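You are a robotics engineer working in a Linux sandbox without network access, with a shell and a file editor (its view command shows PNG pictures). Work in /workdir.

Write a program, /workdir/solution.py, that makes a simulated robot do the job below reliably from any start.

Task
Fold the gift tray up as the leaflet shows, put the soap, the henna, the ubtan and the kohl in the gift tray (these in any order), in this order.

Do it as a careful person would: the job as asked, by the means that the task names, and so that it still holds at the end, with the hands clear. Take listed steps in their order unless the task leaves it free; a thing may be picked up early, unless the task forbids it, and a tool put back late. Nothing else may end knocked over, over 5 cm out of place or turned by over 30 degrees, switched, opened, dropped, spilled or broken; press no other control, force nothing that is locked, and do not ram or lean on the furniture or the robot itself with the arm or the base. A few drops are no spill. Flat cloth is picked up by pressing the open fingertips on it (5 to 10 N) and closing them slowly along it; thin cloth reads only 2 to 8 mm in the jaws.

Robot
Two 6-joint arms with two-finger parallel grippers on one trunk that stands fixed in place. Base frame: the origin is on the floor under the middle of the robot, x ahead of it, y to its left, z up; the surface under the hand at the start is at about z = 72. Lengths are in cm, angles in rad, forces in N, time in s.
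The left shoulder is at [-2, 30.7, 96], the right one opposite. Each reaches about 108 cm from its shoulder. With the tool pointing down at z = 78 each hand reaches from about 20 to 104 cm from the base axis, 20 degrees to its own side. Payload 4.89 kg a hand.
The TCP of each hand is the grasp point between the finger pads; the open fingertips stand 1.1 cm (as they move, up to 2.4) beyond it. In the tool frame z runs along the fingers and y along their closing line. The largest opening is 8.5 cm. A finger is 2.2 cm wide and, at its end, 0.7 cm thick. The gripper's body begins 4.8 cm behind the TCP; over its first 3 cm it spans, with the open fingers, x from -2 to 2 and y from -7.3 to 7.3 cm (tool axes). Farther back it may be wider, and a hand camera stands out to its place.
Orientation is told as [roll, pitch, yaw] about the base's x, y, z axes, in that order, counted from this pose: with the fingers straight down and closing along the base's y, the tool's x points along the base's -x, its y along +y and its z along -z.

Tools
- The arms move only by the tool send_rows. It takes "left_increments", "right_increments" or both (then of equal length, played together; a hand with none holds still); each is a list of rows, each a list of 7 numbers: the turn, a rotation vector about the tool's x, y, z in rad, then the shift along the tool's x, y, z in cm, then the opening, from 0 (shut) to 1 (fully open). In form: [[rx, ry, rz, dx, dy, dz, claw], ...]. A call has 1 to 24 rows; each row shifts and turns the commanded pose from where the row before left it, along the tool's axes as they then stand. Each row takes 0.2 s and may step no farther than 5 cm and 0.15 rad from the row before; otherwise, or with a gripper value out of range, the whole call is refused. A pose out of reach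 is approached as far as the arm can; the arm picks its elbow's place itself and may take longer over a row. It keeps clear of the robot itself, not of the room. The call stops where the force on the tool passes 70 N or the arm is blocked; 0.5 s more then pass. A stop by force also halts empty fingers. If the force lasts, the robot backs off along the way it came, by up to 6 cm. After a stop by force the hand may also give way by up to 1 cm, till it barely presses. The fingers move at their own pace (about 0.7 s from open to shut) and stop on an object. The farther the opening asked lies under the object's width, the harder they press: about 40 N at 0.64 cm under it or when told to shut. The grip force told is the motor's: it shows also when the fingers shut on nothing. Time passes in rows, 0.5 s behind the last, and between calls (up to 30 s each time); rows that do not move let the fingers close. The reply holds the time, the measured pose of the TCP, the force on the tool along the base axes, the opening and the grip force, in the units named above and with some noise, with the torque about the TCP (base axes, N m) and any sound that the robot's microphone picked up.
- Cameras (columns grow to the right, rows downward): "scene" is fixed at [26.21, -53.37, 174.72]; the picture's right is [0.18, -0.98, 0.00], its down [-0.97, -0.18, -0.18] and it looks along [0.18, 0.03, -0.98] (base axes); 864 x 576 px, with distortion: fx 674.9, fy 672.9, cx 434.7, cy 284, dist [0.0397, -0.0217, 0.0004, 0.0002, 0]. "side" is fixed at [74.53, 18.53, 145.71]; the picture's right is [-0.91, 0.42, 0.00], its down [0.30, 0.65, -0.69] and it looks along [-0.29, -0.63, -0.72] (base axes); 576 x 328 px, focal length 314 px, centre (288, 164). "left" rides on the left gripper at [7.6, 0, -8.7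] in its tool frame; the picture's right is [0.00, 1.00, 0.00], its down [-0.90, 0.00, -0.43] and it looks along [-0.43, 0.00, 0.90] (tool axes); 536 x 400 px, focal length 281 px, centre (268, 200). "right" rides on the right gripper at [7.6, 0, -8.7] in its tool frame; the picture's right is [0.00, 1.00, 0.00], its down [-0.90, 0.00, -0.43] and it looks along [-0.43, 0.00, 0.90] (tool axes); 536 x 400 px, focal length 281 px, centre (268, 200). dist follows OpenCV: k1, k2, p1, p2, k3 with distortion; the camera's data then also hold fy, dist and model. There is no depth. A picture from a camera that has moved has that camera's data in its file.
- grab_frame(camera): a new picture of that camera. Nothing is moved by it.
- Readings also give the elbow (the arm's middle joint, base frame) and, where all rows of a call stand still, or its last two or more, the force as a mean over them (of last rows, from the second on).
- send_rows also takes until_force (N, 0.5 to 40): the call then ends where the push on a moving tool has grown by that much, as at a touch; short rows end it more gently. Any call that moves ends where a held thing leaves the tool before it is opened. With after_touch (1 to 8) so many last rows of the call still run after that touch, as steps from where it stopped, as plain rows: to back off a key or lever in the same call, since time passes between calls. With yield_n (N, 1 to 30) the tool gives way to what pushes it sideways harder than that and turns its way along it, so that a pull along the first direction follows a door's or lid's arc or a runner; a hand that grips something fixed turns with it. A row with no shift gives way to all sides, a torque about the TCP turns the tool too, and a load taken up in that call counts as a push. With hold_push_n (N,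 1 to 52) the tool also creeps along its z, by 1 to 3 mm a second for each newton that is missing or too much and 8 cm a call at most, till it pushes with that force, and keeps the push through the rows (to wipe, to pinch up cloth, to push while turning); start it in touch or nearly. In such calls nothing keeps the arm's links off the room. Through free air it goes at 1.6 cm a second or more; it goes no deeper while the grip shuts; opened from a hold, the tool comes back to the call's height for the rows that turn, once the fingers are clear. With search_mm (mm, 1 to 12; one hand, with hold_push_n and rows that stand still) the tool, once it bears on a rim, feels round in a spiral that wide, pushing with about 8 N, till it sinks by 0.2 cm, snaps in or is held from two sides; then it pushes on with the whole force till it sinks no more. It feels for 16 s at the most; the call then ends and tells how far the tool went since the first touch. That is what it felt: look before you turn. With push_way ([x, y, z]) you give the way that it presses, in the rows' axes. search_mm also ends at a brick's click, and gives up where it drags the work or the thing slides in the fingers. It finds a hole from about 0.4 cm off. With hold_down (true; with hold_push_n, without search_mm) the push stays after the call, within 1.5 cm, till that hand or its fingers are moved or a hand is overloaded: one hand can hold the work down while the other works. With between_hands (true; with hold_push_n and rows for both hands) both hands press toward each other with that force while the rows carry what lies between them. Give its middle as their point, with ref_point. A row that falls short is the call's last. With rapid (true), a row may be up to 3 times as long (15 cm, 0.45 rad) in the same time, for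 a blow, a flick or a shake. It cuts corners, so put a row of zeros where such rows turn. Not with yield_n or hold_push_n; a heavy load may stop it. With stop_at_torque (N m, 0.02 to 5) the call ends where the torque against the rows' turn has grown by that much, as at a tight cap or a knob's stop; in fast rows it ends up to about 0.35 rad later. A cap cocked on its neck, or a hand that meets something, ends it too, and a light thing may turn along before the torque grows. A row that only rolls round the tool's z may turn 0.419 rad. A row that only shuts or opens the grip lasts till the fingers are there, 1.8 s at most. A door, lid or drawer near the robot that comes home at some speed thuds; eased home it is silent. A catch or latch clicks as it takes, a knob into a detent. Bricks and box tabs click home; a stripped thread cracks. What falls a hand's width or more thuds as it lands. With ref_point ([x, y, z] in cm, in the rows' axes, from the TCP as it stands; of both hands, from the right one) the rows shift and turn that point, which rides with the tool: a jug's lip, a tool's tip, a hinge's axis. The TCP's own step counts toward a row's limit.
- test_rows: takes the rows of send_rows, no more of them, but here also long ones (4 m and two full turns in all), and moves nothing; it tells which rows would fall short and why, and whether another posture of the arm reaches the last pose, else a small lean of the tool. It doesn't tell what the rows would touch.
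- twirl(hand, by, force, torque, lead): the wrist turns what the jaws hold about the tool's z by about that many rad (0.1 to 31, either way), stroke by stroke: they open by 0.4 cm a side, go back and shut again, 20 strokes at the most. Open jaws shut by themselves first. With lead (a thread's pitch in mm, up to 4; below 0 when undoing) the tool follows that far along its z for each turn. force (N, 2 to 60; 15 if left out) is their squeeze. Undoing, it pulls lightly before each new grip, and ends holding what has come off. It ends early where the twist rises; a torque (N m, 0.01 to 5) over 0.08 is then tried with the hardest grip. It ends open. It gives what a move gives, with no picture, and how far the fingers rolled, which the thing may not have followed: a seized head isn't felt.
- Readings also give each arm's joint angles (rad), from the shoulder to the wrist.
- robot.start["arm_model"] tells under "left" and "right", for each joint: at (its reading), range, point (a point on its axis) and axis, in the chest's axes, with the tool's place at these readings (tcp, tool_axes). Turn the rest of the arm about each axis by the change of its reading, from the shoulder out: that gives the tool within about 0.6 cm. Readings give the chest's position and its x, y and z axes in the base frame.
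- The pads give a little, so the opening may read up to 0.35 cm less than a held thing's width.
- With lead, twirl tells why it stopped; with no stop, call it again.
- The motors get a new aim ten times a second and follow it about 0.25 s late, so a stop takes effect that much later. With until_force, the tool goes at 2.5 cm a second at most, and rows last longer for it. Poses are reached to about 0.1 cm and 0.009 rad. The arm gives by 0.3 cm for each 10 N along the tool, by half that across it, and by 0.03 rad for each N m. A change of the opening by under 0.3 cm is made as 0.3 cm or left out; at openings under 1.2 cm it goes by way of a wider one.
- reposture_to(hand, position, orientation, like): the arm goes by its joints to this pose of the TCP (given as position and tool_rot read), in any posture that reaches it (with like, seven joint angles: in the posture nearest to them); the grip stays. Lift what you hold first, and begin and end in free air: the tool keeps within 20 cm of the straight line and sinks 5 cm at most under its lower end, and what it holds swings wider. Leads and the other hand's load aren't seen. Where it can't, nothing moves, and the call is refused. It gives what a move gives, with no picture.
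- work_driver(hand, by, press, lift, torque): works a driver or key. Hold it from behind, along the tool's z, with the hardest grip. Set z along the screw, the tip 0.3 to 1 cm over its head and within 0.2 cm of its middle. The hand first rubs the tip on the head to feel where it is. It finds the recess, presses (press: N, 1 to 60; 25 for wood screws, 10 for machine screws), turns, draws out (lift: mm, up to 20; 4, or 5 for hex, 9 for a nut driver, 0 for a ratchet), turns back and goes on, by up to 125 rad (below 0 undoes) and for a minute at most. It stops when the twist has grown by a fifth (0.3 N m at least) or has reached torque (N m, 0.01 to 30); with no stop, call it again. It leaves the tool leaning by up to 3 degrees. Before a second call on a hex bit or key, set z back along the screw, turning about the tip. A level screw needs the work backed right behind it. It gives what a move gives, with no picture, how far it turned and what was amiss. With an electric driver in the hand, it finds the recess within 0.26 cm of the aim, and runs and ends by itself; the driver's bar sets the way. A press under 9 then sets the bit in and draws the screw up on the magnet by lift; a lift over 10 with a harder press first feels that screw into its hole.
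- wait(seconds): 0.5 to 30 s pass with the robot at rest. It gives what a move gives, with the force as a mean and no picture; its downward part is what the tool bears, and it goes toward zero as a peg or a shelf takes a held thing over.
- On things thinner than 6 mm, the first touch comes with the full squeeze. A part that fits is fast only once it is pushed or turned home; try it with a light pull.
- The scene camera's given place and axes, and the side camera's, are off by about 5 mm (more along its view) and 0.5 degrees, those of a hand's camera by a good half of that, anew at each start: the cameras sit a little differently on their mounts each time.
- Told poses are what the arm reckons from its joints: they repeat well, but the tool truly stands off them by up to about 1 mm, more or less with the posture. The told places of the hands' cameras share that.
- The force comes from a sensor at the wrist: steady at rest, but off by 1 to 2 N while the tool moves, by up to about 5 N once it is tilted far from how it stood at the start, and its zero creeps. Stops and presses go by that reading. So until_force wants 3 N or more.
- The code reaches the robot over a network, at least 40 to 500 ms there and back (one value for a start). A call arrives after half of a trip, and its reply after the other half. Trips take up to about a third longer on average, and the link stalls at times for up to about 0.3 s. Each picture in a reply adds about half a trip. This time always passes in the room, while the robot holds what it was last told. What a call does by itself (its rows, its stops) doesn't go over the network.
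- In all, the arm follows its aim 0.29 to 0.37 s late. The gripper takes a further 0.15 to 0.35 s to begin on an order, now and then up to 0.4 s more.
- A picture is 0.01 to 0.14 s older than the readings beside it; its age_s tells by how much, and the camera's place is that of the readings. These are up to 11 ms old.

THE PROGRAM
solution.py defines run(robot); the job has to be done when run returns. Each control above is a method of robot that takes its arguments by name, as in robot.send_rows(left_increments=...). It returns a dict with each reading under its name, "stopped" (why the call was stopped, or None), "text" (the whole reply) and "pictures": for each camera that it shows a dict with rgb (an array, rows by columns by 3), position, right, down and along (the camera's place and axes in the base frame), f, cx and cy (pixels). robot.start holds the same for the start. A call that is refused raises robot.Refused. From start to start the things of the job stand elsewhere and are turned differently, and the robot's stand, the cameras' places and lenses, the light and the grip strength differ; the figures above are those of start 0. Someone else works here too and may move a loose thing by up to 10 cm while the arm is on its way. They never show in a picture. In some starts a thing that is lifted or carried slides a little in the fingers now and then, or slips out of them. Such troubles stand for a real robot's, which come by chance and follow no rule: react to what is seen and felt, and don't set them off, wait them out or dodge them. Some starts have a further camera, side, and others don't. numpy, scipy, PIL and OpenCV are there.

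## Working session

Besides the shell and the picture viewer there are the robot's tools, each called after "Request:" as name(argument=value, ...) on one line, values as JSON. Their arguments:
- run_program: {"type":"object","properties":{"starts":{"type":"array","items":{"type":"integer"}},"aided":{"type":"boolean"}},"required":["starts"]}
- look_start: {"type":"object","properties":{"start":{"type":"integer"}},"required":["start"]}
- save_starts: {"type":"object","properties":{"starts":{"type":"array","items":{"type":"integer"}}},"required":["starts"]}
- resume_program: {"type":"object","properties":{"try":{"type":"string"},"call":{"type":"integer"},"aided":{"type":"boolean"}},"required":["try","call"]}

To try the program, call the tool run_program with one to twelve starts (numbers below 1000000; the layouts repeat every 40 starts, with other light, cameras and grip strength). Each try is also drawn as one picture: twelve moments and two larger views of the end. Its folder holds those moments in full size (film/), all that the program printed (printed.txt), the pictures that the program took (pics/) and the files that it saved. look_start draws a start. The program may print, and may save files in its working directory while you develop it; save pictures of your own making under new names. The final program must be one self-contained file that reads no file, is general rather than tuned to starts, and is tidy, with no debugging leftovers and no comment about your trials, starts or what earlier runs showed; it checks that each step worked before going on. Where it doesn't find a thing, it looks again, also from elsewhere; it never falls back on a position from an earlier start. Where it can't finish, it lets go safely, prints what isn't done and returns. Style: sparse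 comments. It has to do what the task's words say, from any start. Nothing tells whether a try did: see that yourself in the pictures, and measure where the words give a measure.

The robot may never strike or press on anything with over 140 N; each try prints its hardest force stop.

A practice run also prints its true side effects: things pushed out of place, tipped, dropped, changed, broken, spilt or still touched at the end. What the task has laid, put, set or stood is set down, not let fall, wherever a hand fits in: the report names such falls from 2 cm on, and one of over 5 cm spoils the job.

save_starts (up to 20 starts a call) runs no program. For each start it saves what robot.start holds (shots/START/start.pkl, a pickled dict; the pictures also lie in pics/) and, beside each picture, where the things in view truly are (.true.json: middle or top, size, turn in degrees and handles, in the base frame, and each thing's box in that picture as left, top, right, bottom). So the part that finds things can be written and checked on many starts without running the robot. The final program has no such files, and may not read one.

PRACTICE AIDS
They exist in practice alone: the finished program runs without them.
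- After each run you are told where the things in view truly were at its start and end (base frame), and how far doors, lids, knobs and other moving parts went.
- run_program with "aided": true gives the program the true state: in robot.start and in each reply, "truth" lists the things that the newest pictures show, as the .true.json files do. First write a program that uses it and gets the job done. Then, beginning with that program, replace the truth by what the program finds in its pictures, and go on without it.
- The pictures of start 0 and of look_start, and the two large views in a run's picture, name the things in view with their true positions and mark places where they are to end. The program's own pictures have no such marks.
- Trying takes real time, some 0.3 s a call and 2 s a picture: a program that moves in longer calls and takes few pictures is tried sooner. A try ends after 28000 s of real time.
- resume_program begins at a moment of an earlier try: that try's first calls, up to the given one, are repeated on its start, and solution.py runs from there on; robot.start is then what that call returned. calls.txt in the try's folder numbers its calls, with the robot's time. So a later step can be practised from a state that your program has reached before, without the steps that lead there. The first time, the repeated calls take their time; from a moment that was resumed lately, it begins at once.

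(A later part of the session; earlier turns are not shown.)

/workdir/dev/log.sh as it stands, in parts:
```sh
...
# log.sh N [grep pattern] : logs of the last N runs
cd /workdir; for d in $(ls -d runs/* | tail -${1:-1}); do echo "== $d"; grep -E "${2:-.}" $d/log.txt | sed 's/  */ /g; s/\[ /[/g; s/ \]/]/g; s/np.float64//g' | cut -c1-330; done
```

Request:
run_program(starts=[46,48,49,51,57,56,58,59,60,61], aided=true)

```text
start 46: the program ran to its end; ended at 67 s after 34 calls; force stops 0; side effects: gift ubtan is still touched; picture: runs/046_start46/film.png
truly, at the start (base frame, cm): gift tray middle [81.3, -29.3, 72.1], turned -45.0 degrees; soap middle [48.3, 8.2, 73.3], turned -157.0 degrees; gift tray inside top [81.5, -29.0, 72.3], turned -45.0 degrees; henna middle [103.9, -52.1, 73.1], turned 13.0 degrees; ubtan middle [58.1, -0.8, 73.5], turned -88.0 degrees; kohl middle [110.6, -33.7, 73.1], turned 8.0 degrees; gift tray left front ear middle [64.9, -26.6, 72.1], turned to 0.0 degrees (shut 90.0, open 0.0); gift tray front wall middle [74.3, -36.2, 72.1], turned to 0.0 degrees (shut 90.0, open 0.0); gift tray left inner wall middle [66.4, -14.5, 72.1], turned to 0.0 degrees (shut 90.0, open 0.0); gift tray left outer wall middle [71.3, -19.4, 72.1], turned to 0.0 degrees (shut 90.0, open 0.0); gift tray left wall top middle [68.9, -16.9, 72.1], turned to 0.0 degrees (shut 90.0, open 0.0); gift tray right front ear middle [84.0, -45.6, 72.1], turned to 0.0 degrees (shut 90.0, open 0.0)
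truly, at the end (base frame, cm): gift tray middle [74.0, -24.3, 72.1], turned -63.0 degrees; soap middle [48.3, 8.2, 73.3], turned -157.0 degrees; gift tray inside top [74.4, -24.1, 72.3], turned -63.0 degrees; henna middle [103.9, -52.1, 73.1], turned 13.0 degrees; ubtan middle [58.0, -0.8, 82.0], turned -88.0 degrees; kohl middle [110.6, -33.7, 73.1], turned 8.0 degrees; gift tray left inner wall middle [64.5, -5.7, 72.2], turned to -0.0 degrees (shut 90.0, open 0.0); gift tray left wall top middle [66.0, -8.7, 72.2], turned to -0.0 degrees (shut 90.0, open 0.0); gift tray left outer wall middle [67.6, -11.8, 72.2], turned to 0.0 degrees (shut 90.0, open 0.0); gift tray left front ear middle [59.2, -16.7, 72.2], turned to 0.0 degrees (shut 90.0, open 0.0); gift tray left back ear middle [76.5, -7.9, 72.2], turned to 0.0 degrees (shut 90.0, open 0.0); gift tray front wall middle [65.3, -28.8, 72.2], turned to 0.0 degrees (shut 90.0, open 0.0); gift tray back wall middle [82.7, -19.8, 72.2], turned to 0.0 degrees (shut 90.0, open 0.0); leaflet middle [101.6, -5.8, 85.3], turned -48.0 degrees; gift tray right front ear middle [71.6, -40.7, 72.2], turned to 0.0 degrees (shut 90.0, open 0.0); gift tray right outer wall middle [80.4, -36.7, 72.2], turned to 0.0 degrees (shut 90.0, open 0.0)
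truly, parts that move: gift tray left front ear turns from 90 (shut) to 0 (open) degrees: 0 at the start, 0 to 0 on the way, 0 at the end; gift tray front wall turns from 90 (shut) to 0 (open) degrees: 0 at the start, 0 to 0 on the way, 0 at the end; gift tray left inner wall turns from 90 (shut) to 0 (open) degrees: 0 at the start, 0 to 0 on the way, -0 at the end; gift tray left outer wall turns from 90 (shut) to 0 (open) degrees: 0 at the start, 0 to 0 on the way, 0 at the end; gift tray left wall top turns from 90 (shut) to 0 (open) degrees: 0 at the start, 0 to 0 on the way, -0 at the end; gift tray right front ear turns from 90 (shut) to 0 (open) degrees: 0 at the start, 0 to 0 on the way, 0 at the end; gift tray back wall turns from 90 (shut) to 0 (open) degrees: 0 at the start, 0 to 0 on the way, 0 at the end; gift tray right outer wall turns from 90 (shut) to 0 (open) degrees: 0 at the start, 0 to 0 on the way, 0 at the end

start 48: the program ran to its end; ended at 363 s after 143 calls; force stops 0; side effects: gift soap is still touched; picture: runs/046_start48/film.png
truly, at the start (base frame, cm): gift tray middle [49.4, -45.7, 72.1], turned 106.0 degrees; soap middle [48.2, -5.8, 73.3], turned 137.0 degrees; gift tray inside top [49.0, -45.8, 72.3], turned 106.0 degrees; henna middle [66.4, -76.8, 73.1], turned -9.0 degrees; ubtan middle [70.6, 3.7, 73.5], turned -29.0 degrees; kohl middle [80.2, -58.8, 73.1], turned 165.0 degrees; gift tray back wall middle [39.9, -48.3, 72.1], turned to 0.0 degrees (shut 90.0, open 0.0); gift tray left back ear middle [43.7, -61.2, 72.1], turned to 0.0 degrees (shut 90.0, open 0.0); gift tray left outer wall middle [53.1, -59.2, 72.1], turned to 0.0 degrees (shut 90.0, open 0.0); gift tray left wall top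 middle [54.1, -62.5, 72.1], turned to 0.0 degrees (shut 90.0, open 0.0); gift tray left inner wall middle [55.0, -65.8, 72.1], turned to 0.0 degrees (shut 90.0, open 0.0); gift tray right back ear middle [36.5, -35.3, 72.1], turned to 0.0 degrees (shut 90.0, open 0.0); gift tray front wall middle [58.8, -43.0, 72.1], turned to 0.0 degrees (shut 90.0, open 0.0); gift tray left front ear middle [62.3, -56.1, 72.1], turned to 0.0 degrees (shut 90.0, open 0.0); gift tray right outer wall middle [45.6, -32.2, 72.1], turned to 0.0 degrees (shut 90.0, open 0.0); leaflet middle [73.9, -28.9, 85.3], turned -69.0 degrees
truly, at the end (base frame, cm): gift tray middle [49.6, -45.9, 72.1], turned 113.0 degrees; soap middle [48.4, -5.8, 81.8], turned 137.0 degrees; gift tray inside top [49.3, -46.1, 72.3], turned 113.0 degrees; henna middle [66.4, -76.8, 73.1], turned -9.0 degrees; ubtan middle [70.6, 3.7, 73.5], turned -29.0 degrees; kohl middle [80.2, -58.8, 73.1], turned 165.0 degrees; gift tray right inner wall middle [41.6, -26.6, 72.2], turned to -0.0 degrees (shut 90.0, open 0.0); gift tray right front ear middle [51.0, -30.7, 75.1], turned to -0.8 degrees (shut 90.0, open 0.0); gift tray right wall top middle [42.9, -29.8, 72.2], turned to -0.0 degrees (shut 90.0, open 0.0); gift tray right outer wall middle [44.2, -33.0, 72.2], turned to 0.0 degrees (shut 90.0, open 0.0); gift tray right back ear middle [37.5, -36.4, 75.1], turned to -5.9 degrees (shut 90.0, open 0.0); leaflet middle [73.9, -28.9, 85.3], turned -69.0 degrees; gift tray left back ear middle [49.9, -57.5, 75.6], turned to 85.2 degrees (shut 90.0, open 0.0); gift tray back wall middle [43.0, -48.7, 75.3], turned to 80.0 degrees (shut 90.0, open 0.0); gift tray front wall middle [56.2, -43.2, 75.3], turned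 to 81.2 degrees (shut 90.0, open 0.0); gift tray left inner wall middle [57.7, -65.2, 72.2], turned to -0.0 degrees (shut 90.0, open 0.0)
truly, parts that move: gift tray back wall turns from 90 (shut) to 0 (open) degrees: 0 at the start, 0 to 142.7 on the way, 80 at the end; gift tray left back ear turns from 90 (shut) to 0 (open) degrees: 0 at the start, -17.7 to 144.8 on the way, 85.2 at the end; gift tray left outer wall turns from 90 (shut) to 0 (open) degrees: 0 at the start, 0 to 0.1 on the way, 0 at the end; gift tray left wall top turns from 90 (shut) to 0 (open) degrees: 0 at the start, 0 to 0 on the way, -0 at the end; gift tray left inner wall turns from 90 (shut) to 0 (open) degrees: 0 at the start, 0 to 0 on the way, -0 at the end; gift tray right back ear turns from 90 (shut) to 0 (open) degrees: 0 at the start, -17.7 to 0 on the way, -5.9 at the end; gift tray front wall turns from 90 (shut) to 0 (open) degrees: 0 at the start, 0 to 141.9 on the way, 81.2 at the end; gift tray left front ear turns from 90 (shut) to 0 (open) degrees: 0 at the start, -14.7 to 139.2 on the way, 82.1 at the end

start 49: the program ran to its end; ended at 48 s after 23 calls; force stops 0; side effects: gift soap is still touched; picture: runs/046_start49/film.png
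truly, at the start (base frame, cm): gift tray middle [45.4, -47.2, 72.1], turned -83.0 degrees; soap middle [41.4, -5.9, 73.3], turned 7.0 degrees; gift tray inside top [45.8, -47.2, 72.3], turned -83.0 degrees; henna middle [69.3, -84.1, 73.1], turned 95.0 degrees; ubtan middle [68.9, -21.0, 73.5], turned -120.0 degrees; kohl middle [36.2, -89.6, 73.1], turned 167.0 degrees; gift tray right front ear middle [37.5, -61.8, 72.1], turned to 0.0 degrees (shut 90.0, open 0.0); gift tray right inner wall middle [48.0, -68.0, 72.1], turned to 0.0 degrees (shut 90.0, open 0.0); gift tray right wall top middle [47.6, -64.6, 72.1], turned to 0.0 degrees (shut 90.0, open 0.0); gift tray right outer wall middle [47.2, -61.1, 72.1], turned to 0.0 degrees (shut 90.0, open 0.0); gift tray front wall middle [35.7, -48.5, 72.1], turned to 0.0 degrees (shut 90.0, open 0.0); gift tray left inner wall middle [42.8, -26.5, 72.1], turned to 0.0 degrees (shut 90.0, open 0.0); gift tray right back ear middle [56.7, -59.4, 72.1], turned to 0.0 degrees (shut 90.0, open 0.0); gift tray left wall top middle [43.2, -29.9, 72.1], turned to 0.0 degrees (shut 90.0, open 0.0); gift tray left back ear middle [53.3, -32.6, 72.1], turned to 0.0 degrees (shut 90.0, open 0.0)
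truly, at the end (base frame, cm): gift tray middle [45.4, -47.2, 72.1], turned -83.0 degrees; soap middle [41.3, -6.0, 81.8], turned 7.0 degrees; gift tray inside top [45.8, -47.2, 72.3], turned -83.0 degrees; henna middle [69.3, -84.1, 73.1], turned 95.0 degrees; ubtan middle [68.9, -21.0, 73.5], turned -120.0 degrees; kohl middle [36.2, -89.6, 73.1], turned 167.0 degrees; gift tray left inner wall middle [42.8, -26.5, 72.1], turned to 0.0 degrees (shut 90.0, open 0.0); gift tray left wall top middle [43.2, -29.9, 72.1], turned to 0.0 degrees (shut 90.0, open 0.0); gift tray left outer wall middle [43.6, -33.3, 72.1], turned to 0.0 degrees (shut 90.0, open 0.0); gift tray left back ear middle [53.3, -32.6, 72.1], turned to 0.0 degrees (shut 90.0, open 0.0); gift tray left front ear middle [34.1, -35.1, 72.1], turned to 0.0 degrees (shut 90.0, open 0.0); gift tray back wall middle [55.1, -46.0, 72.1], turned to 0.0 degrees (shut 90.0, open 0.0); gift tray front wall middle [35.7, -48.5, 72.1], turned to 0.0 degrees (shut 90.0, open 0.0)
truly, parts that move: gift tray right front ear turns from 90 (shut) to 0 (open) degrees: 0 at the start, 0 to 0 on the way, 0 at the end; gift tray right inner wall turns from 90 (shut) to 0 (open) degrees: 0 at the start, 0 to 0 on the way, 0 at the end; gift tray right wall top turns from 90 (shut) to 0 (open) degrees: 0 at the start, 0 to 0 on the way, 0 at the end; gift tray right outer wall turns from 90 (shut) to 0 (open) degrees: 0 at the start, 0 to 0 on the way, 0 at the end; gift tray front wall turns from 90 (shut) to 0 (open) degrees: 0 at the start, 0 to 0 on the way, 0 at the end; gift tray left inner wall turns from 90 (shut) to 0 (open) degrees: 0 at the start, 0 to 0 on the way, 0 at the end; gift tray right back ear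 turns from 90 (shut) to 0 (open) degrees: 0 at the start, 0 to 0 on the way, 0 at the end; gift tray left wall top turns from 90 (shut) to 0 (open) degrees: 0 at the start, 0 to 0 on the way, 0 at the end

start 51: the program ran to its end; ended at 42 s after 20 calls; force stops 0; side effects: gift ubtan is still touched; picture: runs/046_start51/film.png
truly, at the start (base frame, cm): gift tray middle [41.1, -56.8, 72.1], turned -84.0 degrees; soap middle [42.7, -14.9, 73.3], turned 158.0 degrees; gift tray inside top [41.5, -56.8, 72.3], turned -84.0 degrees; henna middle [33.8, -86.4, 73.1], turned -158.0 degrees; ubtan middle [49.1, -23.9, 73.5], turned -48.0 degrees; kohl middle [65.2, -77.4, 73.1], turned -46.0 degrees; gift tray right front ear middle [32.9, -71.3, 72.1], turned to 0.0 degrees (shut 90.0, open 0.0); gift tray front wall middle [31.3, -57.9, 72.1], turned to 0.0 degrees (shut 90.0, open 0.0); gift tray right inner wall middle [43.3, -77.6, 72.1], turned to 0.0 degrees (shut 90.0, open 0.0); gift tray right wall top middle [42.9, -74.2, 72.1], turned to 0.0 degrees (shut 90.0, open 0.0); gift tray right outer wall middle [42.6, -70.7, 72.1], turned to 0.0 degrees (shut 90.0, open 0.0); gift tray left inner wall middle [38.8, -36.0, 72.1], turned to 0.0 degrees (shut 90.0, open 0.0); gift tray left wall top middle [39.2, -39.4, 72.1], turned to 0.0 degrees (shut 90.0, open 0.0); gift tray left back ear middle [49.2, -42.4, 72.1], turned to 0.0 degrees (shut 90.0, open 0.0); gift tray left outer wall middle [39.5, -42.9, 72.1], turned to 0.0 degrees (shut 90.0, open 0.0); leaflet middle [67.9, -43.4, 85.3], turned -92.0 degrees
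truly, at the end (base frame, cm): gift tray middle [41.1, -56.8, 72.1], turned -84.0 degrees; soap middle [42.7, -14.9, 73.3], turned 158.0 degrees; gift tray inside top [41.5, -56.8, 72.3], turned -84.0 degrees; henna middle [33.8, -86.4, 73.1], turned -158.0 degrees; ubtan middle [49.0, -23.9, 82.0], turned -48.0 degrees; kohl middle [65.2, -77.4, 73.1], turned -46.0 degrees; gift tray left inner wall middle [38.8, -36.0, 72.1], turned to 0.0 degrees (shut 90.0, open 0.0); gift tray left wall top middle [39.2, -39.4, 72.1], turned to 0.0 degrees (shut 90.0, open 0.0); gift tray left back ear middle [49.2, -42.4, 72.1], turned to 0.0 degrees (shut 90.0, open 0.0); gift tray left outer wall middle [39.5, -42.9, 72.1], turned to 0.0 degrees (shut 90.0, open 0.0); leaflet middle [67.9, -43.4, 85.3], turned -92.0 degrees; gift tray back wall middle [50.8, -55.8, 72.1], turned to 0.0 degrees (shut 90.0, open 0.0); gift tray front wall middle [31.3, -57.9, 72.1], turned to 0.0 degrees (shut 90.0, open 0.0)
truly, parts that move: gift tray right front ear turns from 90 (shut) to 0 (open) degrees: 0 at the start, 0 to 0 on the way, 0 at the end; gift tray front wall turns from 90 (shut) to 0 (open) degrees: 0 at the start, 0 to 0 on the way, 0 at the end; gift tray right inner wall turns from 90 (shut) to 0 (open) degrees: 0 at the start, 0 to 0 on the way, 0 at the end; gift tray right wall top turns from 90 (shut) to 0 (open) degrees: 0 at the start, 0 to 0 on the way, 0 at the end; gift tray right outer wall turns from 90 (shut) to 0 (open) degrees: 0 at the start, 0 to 0 on the way, 0 at the end; gift tray left inner wall turns from 90 (shut) to 0 (open) degrees: 0 at the start, 0 to 0 on the way, 0 at the end; gift tray left wall top turns from 90 (shut) to 0 (open) degrees: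 0 at the start, 0 to 0 on the way, 0 at the end; gift tray left back ear turns from 90 (shut) to 0 (open) degrees: 0 at the start, 0 to 0 on the way, 0 at the end

start 57: the program ran to its end; ended at 718 s after 282 calls; force stops 0; side effects: none; picture: runs/046_start57/film.png
truly, at the start (base frame, cm): gift tray middle [49.6, -32.9, 72.1], turned 133.0 degrees; soap middle [41.1, -3.0, 73.3], turned -27.0 degrees; gift tray inside top [49.3, -33.1, 72.3], turned 133.0 degrees; henna middle [43.0, -57.0, 73.1], turned 162.0 degrees; ubtan middle [57.8, -2.1, 73.5], turned -173.0 degrees; kohl middle [61.0, -77.2, 73.1], turned -38.0 degrees; gift tray right front ear middle [47.4, -16.4, 72.1], turned to 0.0 degrees (shut 90.0, open 0.0); gift tray front wall middle [56.7, -26.1, 72.1], turned to 0.0 degrees (shut 90.0, open 0.0); leaflet middle [80.9, -28.5, 85.3], turned -79.0 degrees; gift tray right outer wall middle [40.0, -22.7, 72.1], turned to 0.0 degrees (shut 90.0, open 0.0); gift tray right wall top middle [37.6, -20.1, 72.1], turned to 0.0 degrees (shut 90.0, open 0.0); gift tray right inner wall middle [35.2, -17.6, 72.1], turned to 0.0 degrees (shut 90.0, open 0.0)
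truly, at the end (base frame, cm): gift tray middle [50.5, -23.4, 72.1], turned 130.0 degrees; soap middle [47.2, -19.5, 73.6], turned 104.0 degrees; gift tray inside top [50.2, -23.7, 72.3], turned 130.0 degrees; henna middle [53.8, -26.8, 73.4], turned -83.0 degrees; ubtan middle [47.9, -26.1, 73.8], turned -155.0 degrees; kohl middle [53.3, -20.6, 73.4], turned 53.0 degrees; gift tray front wall middle [55.6, -19.1, 75.3], turned to 89.3 degrees (shut 90.0, open 0.0); gift tray right wall top middle [43.6, -15.4, 78.4], turned to 92.8 degrees (shut 90.0, open 0.0); gift tray left wall top middle [57.3, -31.4, 78.4], turned to 93.8 degrees (shut 90.0, open 0.0); gift tray back wall middle [45.4, -27.7, 75.3], turned to 89.4 degrees (shut 90.0, open 0.0); gift tray right inner wall middle [43.9, -15.7, 75.3], turned to 86.5 degrees (shut 90.0, open 0.0); gift tray left inner wall middle [57.0, -31.1, 75.3], turned to 85.6 degrees (shut 90.0, open 0.0); gift tray right outer wall middle [43.4, -15.1, 75.3], turned to 89.6 degrees (shut 90.0, open 0.0); gift tray left outer wall middle [57.5, -31.7, 75.3], turned to 89.6 degrees (shut 90.0, open 0.0); gift tray right back ear middle [40.8, -17.8, 75.2], turned to 89.6 degrees (shut 90.0, open 0.0); gift tray left back ear middle [54.5, -33.8, 75.2], turned to 89.6 degrees (shut 90.0, open 0.0)
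truly, parts that move: gift tray right front ear turns from 90 (shut) to 0 (open) degrees: 0 at the start, -14.8 to 139.1 on the way, 89.6 at the end; gift tray front wall turns from 90 (shut) to 0 (open) degrees: 0 at the start, 0 to 142 on the way, 89.3 at the end; gift tray right outer wall turns from 90 (shut) to 0 (open) degrees: 0 at the start, 0 to 90.4 on the way, 89.6 at the end; gift tray right wall top turns from 90 (shut) to 0 (open) degrees: 0 at the start, 0 to 94 on the way, 92.8 at the end; gift tray right inner wall turns from 90 (shut) to 0 (open) degrees: 0 at the start, 0 to 109.8 on the way, 86.5 at the end; gift tray back wall turns from 90 (shut) to 0 (open) degrees: 0 at the start, 0 to 143.6 on the way, 89.4 at the end; gift tray left outer wall turns from 90 (shut) to 0 (open) degrees: 0 at the start, 0 to 90.4 on the way, 89.6 at the end; gift tray left front ear turns from 90 (shut) to 0 (open) degrees: 0 at the start, -14.8 to 141.8 on the way, 89.6 at the end

start 56: the program ran to its end; ended at 824 s after 326 calls; force stops 0; side effects: none; picture: runs/046_start56/film.png
truly, at the start (base frame, cm): gift tray middle [61.9, -48.0, 72.1], turned -67.0 degrees; soap middle [46.9, -4.6, 73.3], turned 66.0 degrees; gift tray inside top [62.3, -47.8, 72.3], turned -67.0 degrees; henna middle [78.7, -79.9, 73.1], turned -178.0 degrees; ubtan middle [61.3, -1.4, 73.5], turned -171.0 degrees; kohl middle [92.1, -53.2, 73.1], turned 25.0 degrees; gift tray left front ear middle [47.7, -39.4, 72.1], turned to 0.0 degrees (shut 90.0, open 0.0); gift tray front wall middle [52.9, -51.9, 72.1], turned to 0.0 degrees (shut 90.0, open 0.0); gift tray left outer wall middle [56.4, -35.1, 72.1], turned to 0.0 degrees (shut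 90.0, open 0.0); gift tray left wall top middle [55.0, -31.9, 72.1], turned to 0.0 degrees (shut 90.0, open 0.0); gift tray left inner wall middle [53.6, -28.8, 72.1], turned to 0.0 degrees (shut 90.0, open 0.0); gift tray right front ear middle [58.4, -64.2, 72.1], turned to 0.0 degrees (shut 90.0, open 0.0); leaflet middle [84.0, -24.9, 85.3], turned -70.0 degrees; gift tray left back ear middle [65.5, -31.8, 72.1], turned to 0.0 degrees (shut 90.0, open 0.0); gift tray back wall middle [70.9, -44.1, 72.1], turned to 0.0 degrees (shut 90.0, open 0.0); gift tray right outer wall middle [67.5, -60.8, 72.1], turned to 0.0 degrees (shut 90.0, open 0.0)
truly, at the end (base frame, cm): gift tray middle [54.0, -21.4, 72.1], turned -59.0 degrees; soap middle [51.4, -17.0, 73.6], turned 94.0 degrees; gift tray inside top [54.3, -21.2, 72.3], turned -59.0 degrees; henna middle [56.6, -25.4, 73.4], turned -93.0 degrees; ubtan middle [51.2, -23.6, 73.8], turned -127.0 degrees; kohl middle [57.3, -19.1, 73.4], turned 74.0 degrees; gift tray back wall middle [59.7, -17.9, 75.3], turned to 89.4 degrees (shut 90.0, open 0.0); gift tray left wall top middle [48.6, -12.4, 78.4], turned to 92.8 degrees (shut 90.0, open 0.0); gift tray right wall top middle [59.4, -30.4, 78.4], turned to 94.2 degrees (shut 90.0, open 0.0); gift tray front wall middle [48.3, -24.8, 75.3], turned to 89.4 degrees (shut 90.0, open 0.0); gift tray left inner wall middle [48.8, -12.7, 75.3], turned to 86.5 degrees (shut 90.0, open 0.0); gift tray right inner wall middle [59.2, -30.1, 75.3], turned to 85.2 degrees (shut 90.0, open 0.0); gift tray left outer wall middle [48.4, -12.1, 75.3], turned to 89.6 degrees (shut 90.0, open 0.0); gift tray right outer wall middle [59.6, -30.7, 75.3], turned to 89.6 degrees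 (shut 90.0, open 0.0); gift tray left front ear middle [45.4, -14.3, 75.2], turned to 89.6 degrees (shut 90.0, open 0.0); gift tray right front ear middle [56.3, -32.3, 75.2], turned to 89.6 degrees (shut 90.0, open 0.0)
truly, parts that move: gift tray left front ear turns from 90 (shut) to 0 (open) degrees: 0 at the start, -19.6 to 142.5 on the way, 89.6 at the end; gift tray front wall turns from 90 (shut) to 0 (open) degrees: 0 at the start, 0 to 143.4 on the way, 89.4 at the end; gift tray left outer wall turns from 90 (shut) to 0 (open) degrees: 0 at the start, 0 to 90.5 on the way, 89.6 at the end; gift tray left wall top turns from 90 (shut) to 0 (open) degrees: 0 at the start, 0 to 93.9 on the way, 92.8 at the end; gift tray left inner wall turns from 90 (shut) to 0 (open) degrees: 0 at the start, 0 to 111 on the way, 86.5 at the end; gift tray right front ear turns from 90 (shut) to 0 (open) degrees: 0 at the start, -19.6 to 141.9 on the way, 89.6 at the end; gift tray left back ear turns from 90 (shut) to 0 (open) degrees: 0 at the start, -14.8 to 139.3 on the way, 89.6 at the end; gift tray back wall turns from 90 (shut) to 0 (open) degrees: 0 at the start, 0 to 142 on the way, 89.4 at the end

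start 58: the program ran to its end; ended at 61 s after 20 calls; force stops 0; side effects: gift ubtan is still touched; picture: runs/046_start58/film.png
truly, at the start (base frame, cm): gift tray middle [40.7, -40.4, 72.1], turned -118.0 degrees; soap middle [60.2, -8.8, 73.3], turned 54.0 degrees; gift tray inside top [41.0, -40.5, 72.3], turned -118.0 degrees; henna middle [36.4, -96.3, 73.1], turned 51.0 degrees; ubtan middle [58.7, -26.9, 73.5], turned 54.0 degrees; kohl middle [36.0, -80.7, 73.1], turned -25.0 degrees; gift tray left inner wall middle [50.6, -21.9, 72.1], turned to 0.0 degrees (shut 90.0, open 0.0); gift tray left wall top middle [49.0, -24.9, 72.1], turned to 0.0 degrees (shut 90.0, open 0.0); gift tray left outer wall middle [47.3, -28.0, 72.1], turned to 0.0 degrees (shut 90.0, open 0.0); gift tray left front ear middle [38.5, -23.9, 72.1], turned to 0.0 degrees (shut 90.0, open 0.0); gift tray left back ear middle [55.6, -33.1, 72.1], turned to 0.0 degrees (shut 90.0, open 0.0); gift tray right inner wall middle [30.8, -58.8, 72.1], turned to 0.0 degrees (shut 90.0, open 0.0)
truly, at the end (base frame, cm): gift tray middle [40.7, -40.4, 72.1], turned -118.0 degrees; soap middle [60.2, -8.8, 73.3], turned 54.0 degrees; gift tray inside top [41.0, -40.5, 72.3], turned -118.0 degrees; henna middle [36.4, -96.3, 73.1], turned 51.0 degrees; ubtan middle [58.7, -26.9, 82.0], turned 53.0 degrees; kohl middle [36.0, -80.7, 73.1], turned -25.0 degrees; gift tray left back ear middle [55.6, -33.1, 72.1], turned to 0.0 degrees (shut 90.0, open 0.0); gift tray left inner wall middle [50.6, -21.9, 72.1], turned to 0.0 degrees (shut 90.0, open 0.0); gift tray left wall top middle [49.0, -24.9, 72.1], turned to 0.0 degrees (shut 90.0, open 0.0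); gift tray left outer wall middle [47.3, -28.0, 72.1], turned to 0.0 degrees (shut 90.0, open 0.0); gift tray back wall middle [49.3, -45.0, 72.1], turned to 0.0 degrees (shut 90.0, open 0.0); gift tray left front ear middle [38.5, -23.9, 72.1], turned to 0.0 degrees (shut 90.0, open 0.0); gift tray front wall middle [32.0, -35.7, 72.1], turned to 0.0 degrees (shut 90.0, open 0.0); leaflet middle [63.3, -57.7, 85.3], turned -112.0 degrees; gift tray right back ear middle [42.8, -56.8, 72.1], turned to 0.0 degrees (shut 90.0, open 0.0); gift tray right outer wall middle [34.1, -52.7, 72.1], turned to 0.0 degrees (shut 90.0, open 0.0)
truly, parts that move: gift tray left inner wall turns from 90 (shut) to 0 (open) degrees: 0 at the start, 0 to 0 on the way, 0 at the end; gift tray left wall top turns from 90 (shut) to 0 (open) degrees: 0 at the start, 0 to 0 on the way, 0 at the end; gift tray left outer wall turns from 90 (shut) to 0 (open) degrees: 0 at the start, 0 to 0 on the way, 0 at the end; gift tray left front ear turns from 90 (shut) to 0 (open) degrees: 0 at the start, 0 to 0 on the way, 0 at the end; gift tray left back ear turns from 90 (shut) to 0 (open) degrees: 0 at the start, 0 to 0 on the way, 0 at the end; gift tray right inner wall turns from 90 (shut) to 0 (open) degrees: 0 at the start, 0 to 0 on the way, 0 at the end; gift tray back wall turns from 90 (shut) to 0 (open) degrees: 0 at the start, 0 to 0 on the way, 0 at the end; gift tray front wall turns from 90 (shut) to 0 (open) degrees: 0 at the start, 0 to 0 on the way, 0 at the end

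start 59: the program ran to its end; ended at 48 s after 23 calls; force stops 0; side effects: gift soap is still touched; picture: runs/046_start59/film.png
truly, at the start (base frame, cm): gift tray middle [40.2, -53.3, 72.1], turned -86.0 degrees; soap middle [52.9, -30.6, 73.3], turned -89.0 degrees; gift tray inside top [40.6, -53.3, 72.3], turned -86.0 degrees; henna middle [25.9, -76.2, 73.1], turned -43.0 degrees; ubtan middle [54.4, -22.1, 73.5], turned -97.0 degrees; kohl middle [42.6, -83.6, 73.1], turned 65.0 degrees; gift tray front wall middle [30.4, -54.0, 72.1], turned to 0.0 degrees (shut 90.0, open 0.0); gift tray left outer wall middle [39.3, -39.4, 72.1], turned to 0.0 degrees (shut 90.0, open 0.0); gift tray left front ear middle [29.7, -40.5, 72.1], turned to 0.0 degrees (shut 90.0, open 0.0); gift tray left wall top middle [39.1, -35.9, 72.1], turned to 0.0 degrees (shut 90.0, open 0.0); gift tray back wall middle [50.0, -52.7, 72.1], turned to 0.0 degrees (shut 90.0, open 0.0); gift tray left back ear middle [49.0, -39.3, 72.1], turned to 0.0 degrees (shut 90.0, open 0.0); gift tray left inner wall middle [38.9, -32.5, 72.1], turned to 0.0 degrees (shut 90.0, open 0.0); gift tray right outer wall middle [41.1, -67.3, 72.1], turned to 0.0 degrees (shut 90.0, open 0.0); gift tray right front ear middle [31.4, -67.4, 72.1], turned to 0.0 degrees (shut 90.0, open 0.0); gift tray right back ear middle [50.7, -66.2, 72.1], turned to 0.0 degrees (shut 90.0, open 0.0)
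truly, at the end (base frame, cm): gift tray middle [40.2, -53.3, 72.1], turned -86.0 degrees; soap middle [52.9, -30.6, 81.8], turned -89.0 degrees; gift tray inside top [40.6, -53.3, 72.3], turned -86.0 degrees; henna middle [25.9, -76.2, 73.1], turned -43.0 degrees; ubtan middle [54.4, -22.1, 73.5], turned -97.0 degrees; kohl middle [42.6, -83.6, 73.1], turned 65.0 degrees; gift tray left back ear middle [49.0, -39.3, 72.1], turned to 0.0 degrees (shut 90.0, open 0.0); gift tray left inner wall middle [38.9, -32.5, 72.1], turned to 0.0 degrees (shut 90.0, open 0.0); gift tray left wall top middle [39.1, -35.9, 72.1], turned to 0.0 degrees (shut 90.0, open 0.0); gift tray left outer wall middle [39.3, -39.4, 72.1], turned to 0.0 degrees (shut 90.0, open 0.0); gift tray back wall middle [50.0, -52.7, 72.1], turned to 0.0 degrees (shut 90.0, open 0.0); leaflet middle [66.3, -53.8, 85.3], turned -100.0 degrees; gift tray left front ear middle [29.7, -40.5, 72.1], turned to 0.0 degrees (shut 90.0, open 0.0); gift tray front wall middle [30.4, -54.0, 72.1], turned to 0.0 degrees (shut 90.0, open 0.0); gift tray right back ear middle [50.7, -66.2, 72.1], turned to 0.0 degrees (shut 90.0, open 0.0); gift tray right outer wall middle [41.1, -67.3, 72.1], turned to 0.0 degrees (shut 90.0, open 0.0)
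truly, parts that move: gift tray front wall turns from 90 (shut) to 0 (open) degrees: 0 at the start, 0 to 0 on the way, 0 at the end; gift tray left outer wall turns from 90 (shut) to 0 (open) degrees: 0 at the start, 0 to 0 on the way, 0 at the end; gift tray left front ear turns from 90 (shut) to 0 (open) degrees: 0 at the start, 0 to 0 on the way, 0 at the end; gift tray left wall top turns from 90 (shut) to 0 (open) degrees: 0 at the start, 0 to 0 on the way, 0 at the end; gift tray back wall turns from 90 (shut) to 0 (open) degrees: 0 at the start, 0 to 0 on the way, 0 at the end; gift tray left back ear turns from 90 (shut) to 0 (open) degrees: 0 at the start, 0 to 0 on the way, 0 at the end; gift tray left inner wall turns from 90 (shut) to 0 (open) degrees: 0 at the start, 0 to 0 on the way, 0 at the end; gift tray right outer wall turns from 90 (shut) to 0 (open) degrees: 0 at the start, 0 to 0 on the way, 0 at the end

start 60: the program ran to its end; ended at 47 s after 20 calls; force stops 0; side effects: gift soap is still touched; picture: runs/046_start60/film.png
truly, at the start (base frame, cm): gift tray middle [49.2, -39.0, 72.1], turned -105.0 degrees; soap middle [41.4, -3.0, 73.3], turned 9.0 degrees; gift tray inside top [49.6, -39.1, 72.3], turned -105.0 degrees; henna middle [50.3, -78.0, 73.1], turned -154.0 degrees; ubtan middle [63.4, -7.6, 73.5], turned 106.0 degrees; kohl middle [41.7, -81.5, 73.1], turned 108.0 degrees; gift tray left inner wall middle [54.7, -18.8, 72.1], turned to 0.0 degrees (shut 90.0, open 0.0); gift tray left wall top middle [53.8, -22.1, 72.1], turned to 0.0 degrees (shut 90.0, open 0.0); gift tray left outer wall middle [52.9, -25.5, 72.1], turned to 0.0 degrees (shut 90.0, open 0.0); gift tray left front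 ear middle [43.4, -23.5, 72.1], turned to 0.0 degrees (shut 90.0, open 0.0); gift tray right inner wall middle [43.8, -59.2, 72.1], turned to 0.0 degrees (shut 90.0, open 0.0); gift tray left back ear middle [62.1, -28.5, 72.1], turned to 0.0 degrees (shut 90.0, open 0.0); gift tray right wall top middle [44.7, -55.9, 72.1], turned to 0.0 degrees (shut 90.0, open 0.0)
truly, at the end (base frame, cm): gift tray middle [49.2, -39.0, 72.1], turned -105.0 degrees; soap middle [41.4, -3.0, 81.8], turned 9.0 degrees; gift tray inside top [49.6, -39.1, 72.3], turned -105.0 degrees; henna middle [50.3, -78.0, 73.1], turned -154.0 degrees; ubtan middle [63.4, -7.6, 73.5], turned 106.0 degrees; kohl middle [41.7, -81.5, 73.1], turned 108.0 degrees; gift tray left front ear middle [43.4, -23.5, 72.1], turned to 0.0 degrees (shut 90.0, open 0.0); gift tray left inner wall middle [54.7, -18.8, 72.1], turned to 0.0 degrees (shut 90.0, open 0.0); gift tray left wall top middle [53.8, -22.1, 72.1], turned to 0.0 degrees (shut 90.0, open 0.0); gift tray left outer wall middle [52.9, -25.5, 72.1], turned to 0.0 degrees (shut 90.0, open 0.0); gift tray left back ear middle [62.1, -28.5, 72.1], turned to 0.0 degrees (shut 90.0, open 0.0); gift tray front wall middle [39.7, -36.5, 72.1], turned to 0.0 degrees (shut 90.0, open 0.0); gift tray back wall middle [58.7, -41.6, 72.1], turned to 0.0 degrees (shut 90.0, open 0.0)
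truly, parts that move: gift tray left inner wall turns from 90 (shut) to 0 (open) degrees: 0 at the start, 0 to 0 on the way, 0 at the end; gift tray left wall top turns from 90 (shut) to 0 (open) degrees: 0 at the start, 0 to 0 on the way, 0 at the end; gift tray left outer wall turns from 90 (shut) to 0 (open) degrees: 0 at the start, 0 to 0 on the way, 0 at the end; gift tray left front ear turns from 90 (shut) to 0 (open) degrees: 0 at the start, 0 to 0 on the way, 0 at the end; gift tray right inner wall turns from 90 (shut) to 0 (open) degrees: 0 at the start, 0 to 0 on the way, 0 at the end; gift tray left back ear turns from 90 (shut) to 0 (open) degrees: 0 at the start, 0 to 0 on the way, 0 at the end; gift tray right wall top turns from 90 (shut) to 0 (open) degrees: 0 at the start, 0 to 0 on the way, 0 at the end; gift tray front wall turns from 90 (shut) to 0 (open) degrees: 0 at the start, 0 to 0 on the way, 0 at the end

start 61: the program ran to its end; ended at 755 s after 285 calls; force stops 0; side effects: none; picture: runs/046_start61/film.png
truly, at the start (base frame, cm): gift tray middle [51.3, -26.9, 72.1], turned -65.0 degrees; soap middle [47.7, 6.8, 73.3], turned -123.0 degrees; gift tray inside top [51.7, -26.7, 72.3], turned -65.0 degrees; henna middle [68.6, -59.4, 73.1], turned 152.0 degrees; ubtan middle [33.8, -4.3, 73.5], turned 82.0 degrees; kohl middle [58.3, -56.5, 73.1], turned -85.0 degrees; gift tray left back ear middle [54.4, -10.6, 72.1], turned to 0.0 degrees (shut 90.0, open 0.0); gift tray left inner wall middle [42.5, -7.9, 72.1], turned to 0.0 degrees (shut 90.0, open 0.0); gift tray left wall top middle [44.0, -11.0, 72.1], turned to 0.0 degrees (shut 90.0, open 0.0); gift tray left outer wall middle [45.4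, -14.2, 72.1], turned to 0.0 degrees (shut 90.0, open 0.0); leaflet middle [77.8, -18.1, 85.3], turned -79.0 degrees; gift tray right inner wall middle [60.1, -45.8, 72.1], turned to 0.0 degrees (shut 90.0, open 0.0); gift tray right front ear middle [48.2, -43.2, 72.1], turned to 0.0 degrees (shut 90.0, open 0.0); gift tray right wall top middle [58.7, -42.7, 72.1], turned to 0.0 degrees (shut 90.0, open 0.0); gift tray back wall middle [60.2, -22.7, 72.1], turned to 0.0 degrees (shut 90.0, open 0.0); gift tray right outer wall middle [57.2, -39.6, 72.1], turned to 0.0 degrees (shut 90.0, open 0.0)
truly, at the end (base frame, cm): gift tray middle [50.3, -22.3, 72.1], turned -66.0 degrees; soap middle [48.2, -17.6, 73.6], turned -92.0 degrees; gift tray inside top [50.6, -22.1, 72.3], turned -66.0 degrees; henna middle [52.4, -26.7, 73.4], turned -99.0 degrees; ubtan middle [47.1, -24.4, 73.8], turned 133.0 degrees; kohl middle [53.9, -20.5, 73.4], turned -23.0 degrees; gift tray back wall middle [56.4, -19.5, 75.3], turned to 89.3 degrees (shut 90.0, open 0.0); gift tray right wall top middle [54.6, -31.9, 78.4], turned to 93.3 degrees (shut 90.0, open 0.0); gift tray left wall top middle [45.9, -12.7, 78.4], turned to 92.8 degrees (shut 90.0, open 0.0); gift tray front wall middle [44.2, -25.1, 75.3], turned to 89.3 degrees (shut 90.0, open 0.0); gift tray right inner wall middle [54.5, -31.5, 75.3], turned to 86.0 degrees (shut 90.0, open 0.0); gift tray left inner wall middle [46.1, -13.1, 75.3], turned to 86.5 degrees (shut 90.0, open 0.0); gift tray right outer wall middle [54.8, -32.2, 75.3], turned to 89.6 degrees (shut 90.0, open 0.0); gift tray left outer wall middle [45.8, -12.4, 75.3], turned to 89.6 degrees (shut 90.0, open 0.0); gift tray right front ear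 middle [51.3, -33.4, 75.2], turned to 89.6 degrees (shut 90.0, open 0.0); gift tray left front ear middle [42.6, -14.3, 75.2], turned to 89.6 degrees (shut 90.0, open 0.0)
truly, parts that move: gift tray left back ear turns from 90 (shut) to 0 (open) degrees: 0 at the start, -13.3 to 139.2 on the way, 89.6 at the end; gift tray left inner wall turns from 90 (shut) to 0 (open) degrees: 0 at the start, 0 to 108.7 on the way, 86.5 at the end; gift tray left wall top turns from 90 (shut) to 0 (open) degrees: 0 at the start, 0 to 99.5 on the way, 92.8 at the end; gift tray left outer wall turns from 90 (shut) to 0 (open) degrees: 0 at the start, 0 to 90.4 on the way, 89.6 at the end; gift tray right inner wall turns from 90 (shut) to 0 (open) degrees: 0 at the start, 0 to 111.1 on the way, 86 at the end; gift tray right front ear turns from 90 (shut) to 0 (open) degrees: 0 at the start, -12.5 to 143.1 on the way, 89.6 at the end; gift tray right wall top turns from 90 (shut) to 0 (open) degrees: 0 at the start, 0 to 93.4 on the way, 93.3 at the end; gift tray back wall turns from 90 (shut) to 0 (open) degrees: 0 at the start, 0 to 141.2 on the way, 89.3 at the end
```

```bash
cd /workdir && tail -12 runs/046_start49/log.txt | cut -c1-160; for s in 46 48 51 58 59 60; do tail -2 runs/046_start$s/log.txt | head -1| cut -c1-100; done; cat /tmp/s1 | cut -c1-250; pgrep -f dev/sim.py; for s in 46 48 56 57 61; do echo == $s; grep -E "STOPPED|None|thud|close T|Trouble|drew|station|slid" runs/046_start$s/log.txt | sed 's/  */ /g; s/np.float64//g' | cut -c1-130; done
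```

```text
    ~~~~~~~~~~~~~~~~~~^^^^^^^^
  File "solution.py", line 1569, in wrapped
    try: r = f(self, *a, **kw)
             ~^^^^^^^^^^^^^^^^
  File "solution.py", line 1125, in take_station
    self.put_by(self.pick(names[0], hands), route, stage)
                ~~~~~~~~~^^^^^^^^^^^^^^^^^
  File "solution.py", line 1573, in wrapped
    if after: after(self, r, *a)
              ~~~~~^^^^^^^^^^^^^
TypeError: <lambda>() takes 3 positional arguments but 4 were given

TypeError: <lambda>() takes 3 positional arguments but 4 were given
TypeError: <lambda>() takes 3 positional arguments but 4 were given
TypeError: <lambda>() takes 3 positional arguments but 4 were given
TypeError: <lambda>() takes 3 positional arguments but 4 were given
TypeError: <lambda>() takes 3 positional arguments but 4 were given
TypeError: <lambda>() takes 3 positional arguments but 4 were given
== 46
[12 8s] station ('walls', 'right') ([7.0, -12.3, 2.2], [-4.0, -13.0, -40.0]) ease 1.00 goods sukh
[19 39s] slid to [1.8, -13.7, -7.7]
[26 54s] slid to [-1.6, -14.3, -15.5]
 bench.take_station(stages)
 File "solution.py", line 1125, in take_station
== 48
[12 9s] station ('walls', 'right') ([3.3, -16.4, 9.9], [4.0, -16.0, 20.0]) ease 0.86 goods husk
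[19 36s] slid to [3.8, -16.4, 13.7]
[26 50s] slid to [3.9, -16.2, 15.2]
[33 64s] slid to [4.0, -16.1, 16.3]
[40 78s] slid to [4.0, -16.1, 16.9]
[47 92s] slid to [4.0, -16.1, 17.2]
[101 244s] station ('end', 'right') stay ease 0.77 goods husk
[131 333s] station ('end', 'left') ([3.6, -16.5, 17.5], [-8.0, -14.0, 20.0]) ease 1.00 goods husk
 bench.take_station(stages)
 File "solution.py", line 1125, in take_station
== 56
[12 9s] station ('walls', 'right') ([9.0, -13.6, 11.3], [4.0, -15.0, 20.0]) ease 1.00 goods hkus
[19 30s] slid to [4.8, -14.7, 16.3]
[62 147s] prise right None
[85 212s] station ('end', 'right') ([4.5, -14.9, 16.3], [-0.0, -17.0, 20.0]) ease 1.00 goods hkus
[92 228s] slid to [0.5, -16.7, 18.5]
[120 309s] station ('end', 'left') ([0.5, -16.8, 18.7], [-4.0, -18.0, 20.0]) ease 1.00 goods hkus
[127 325s] slid to [-3.4, -17.7, 19.0]
[194 516s] station ('end', 'right') stay ease 1.00 goods hkus
[237 627s] station ('pack', 'right') ([-3.5, -17.6, 19.1], [-20.0, -16.0, 20.0]) ease 1.00 goods hkus
[245 648s] slid to [-14.5, -16.0, 18.8]
[253 670s] slid to [-18.7, -15.7, 19.3]
== 57
[12 10s] station ('walls', 'right') stay ease 0.94 goods husk
[64 159s] station ('end', 'right') stay ease 1.00 goods husk
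[92 241s] station ('end', 'left') ([-6.3, -13.6, 33.8], [-8.0, -11.0, 30.0]) ease 1.00 goods husk
[100 264s] slid to [-7.8, -11.2, 30.0]
[160 438s] station ('end', 'right') stay ease 1.00 goods husk
[202 550s] station ('pack', 'right') ([-7.9, -11.1, 30.0], [-16.0, -11.0, 30.0]) ease 1.00 goods husk
[210 573s] slid to [-15.1, -10.6, 30.7]
== 61
[12 9s] station ('walls', 'left') stay ease 1.00 goods ksuh
[67 170s] station ('end', 'left') stay ease 1.00 goods ksuh
[98 267s] station ('end', 'right') stay ease 0.99 goods ksuh
[157 441s] station ('end', 'left') stay ease 1.00 goods ksuh
[203 573s] station ('pack', 'right') ([1.6, -12.2, 9.7], [-4.0, -12.0, 10.0]) ease 1.00 goods kshu
[211 597s] slid to [-3.1, -11.9, 10.0]
```

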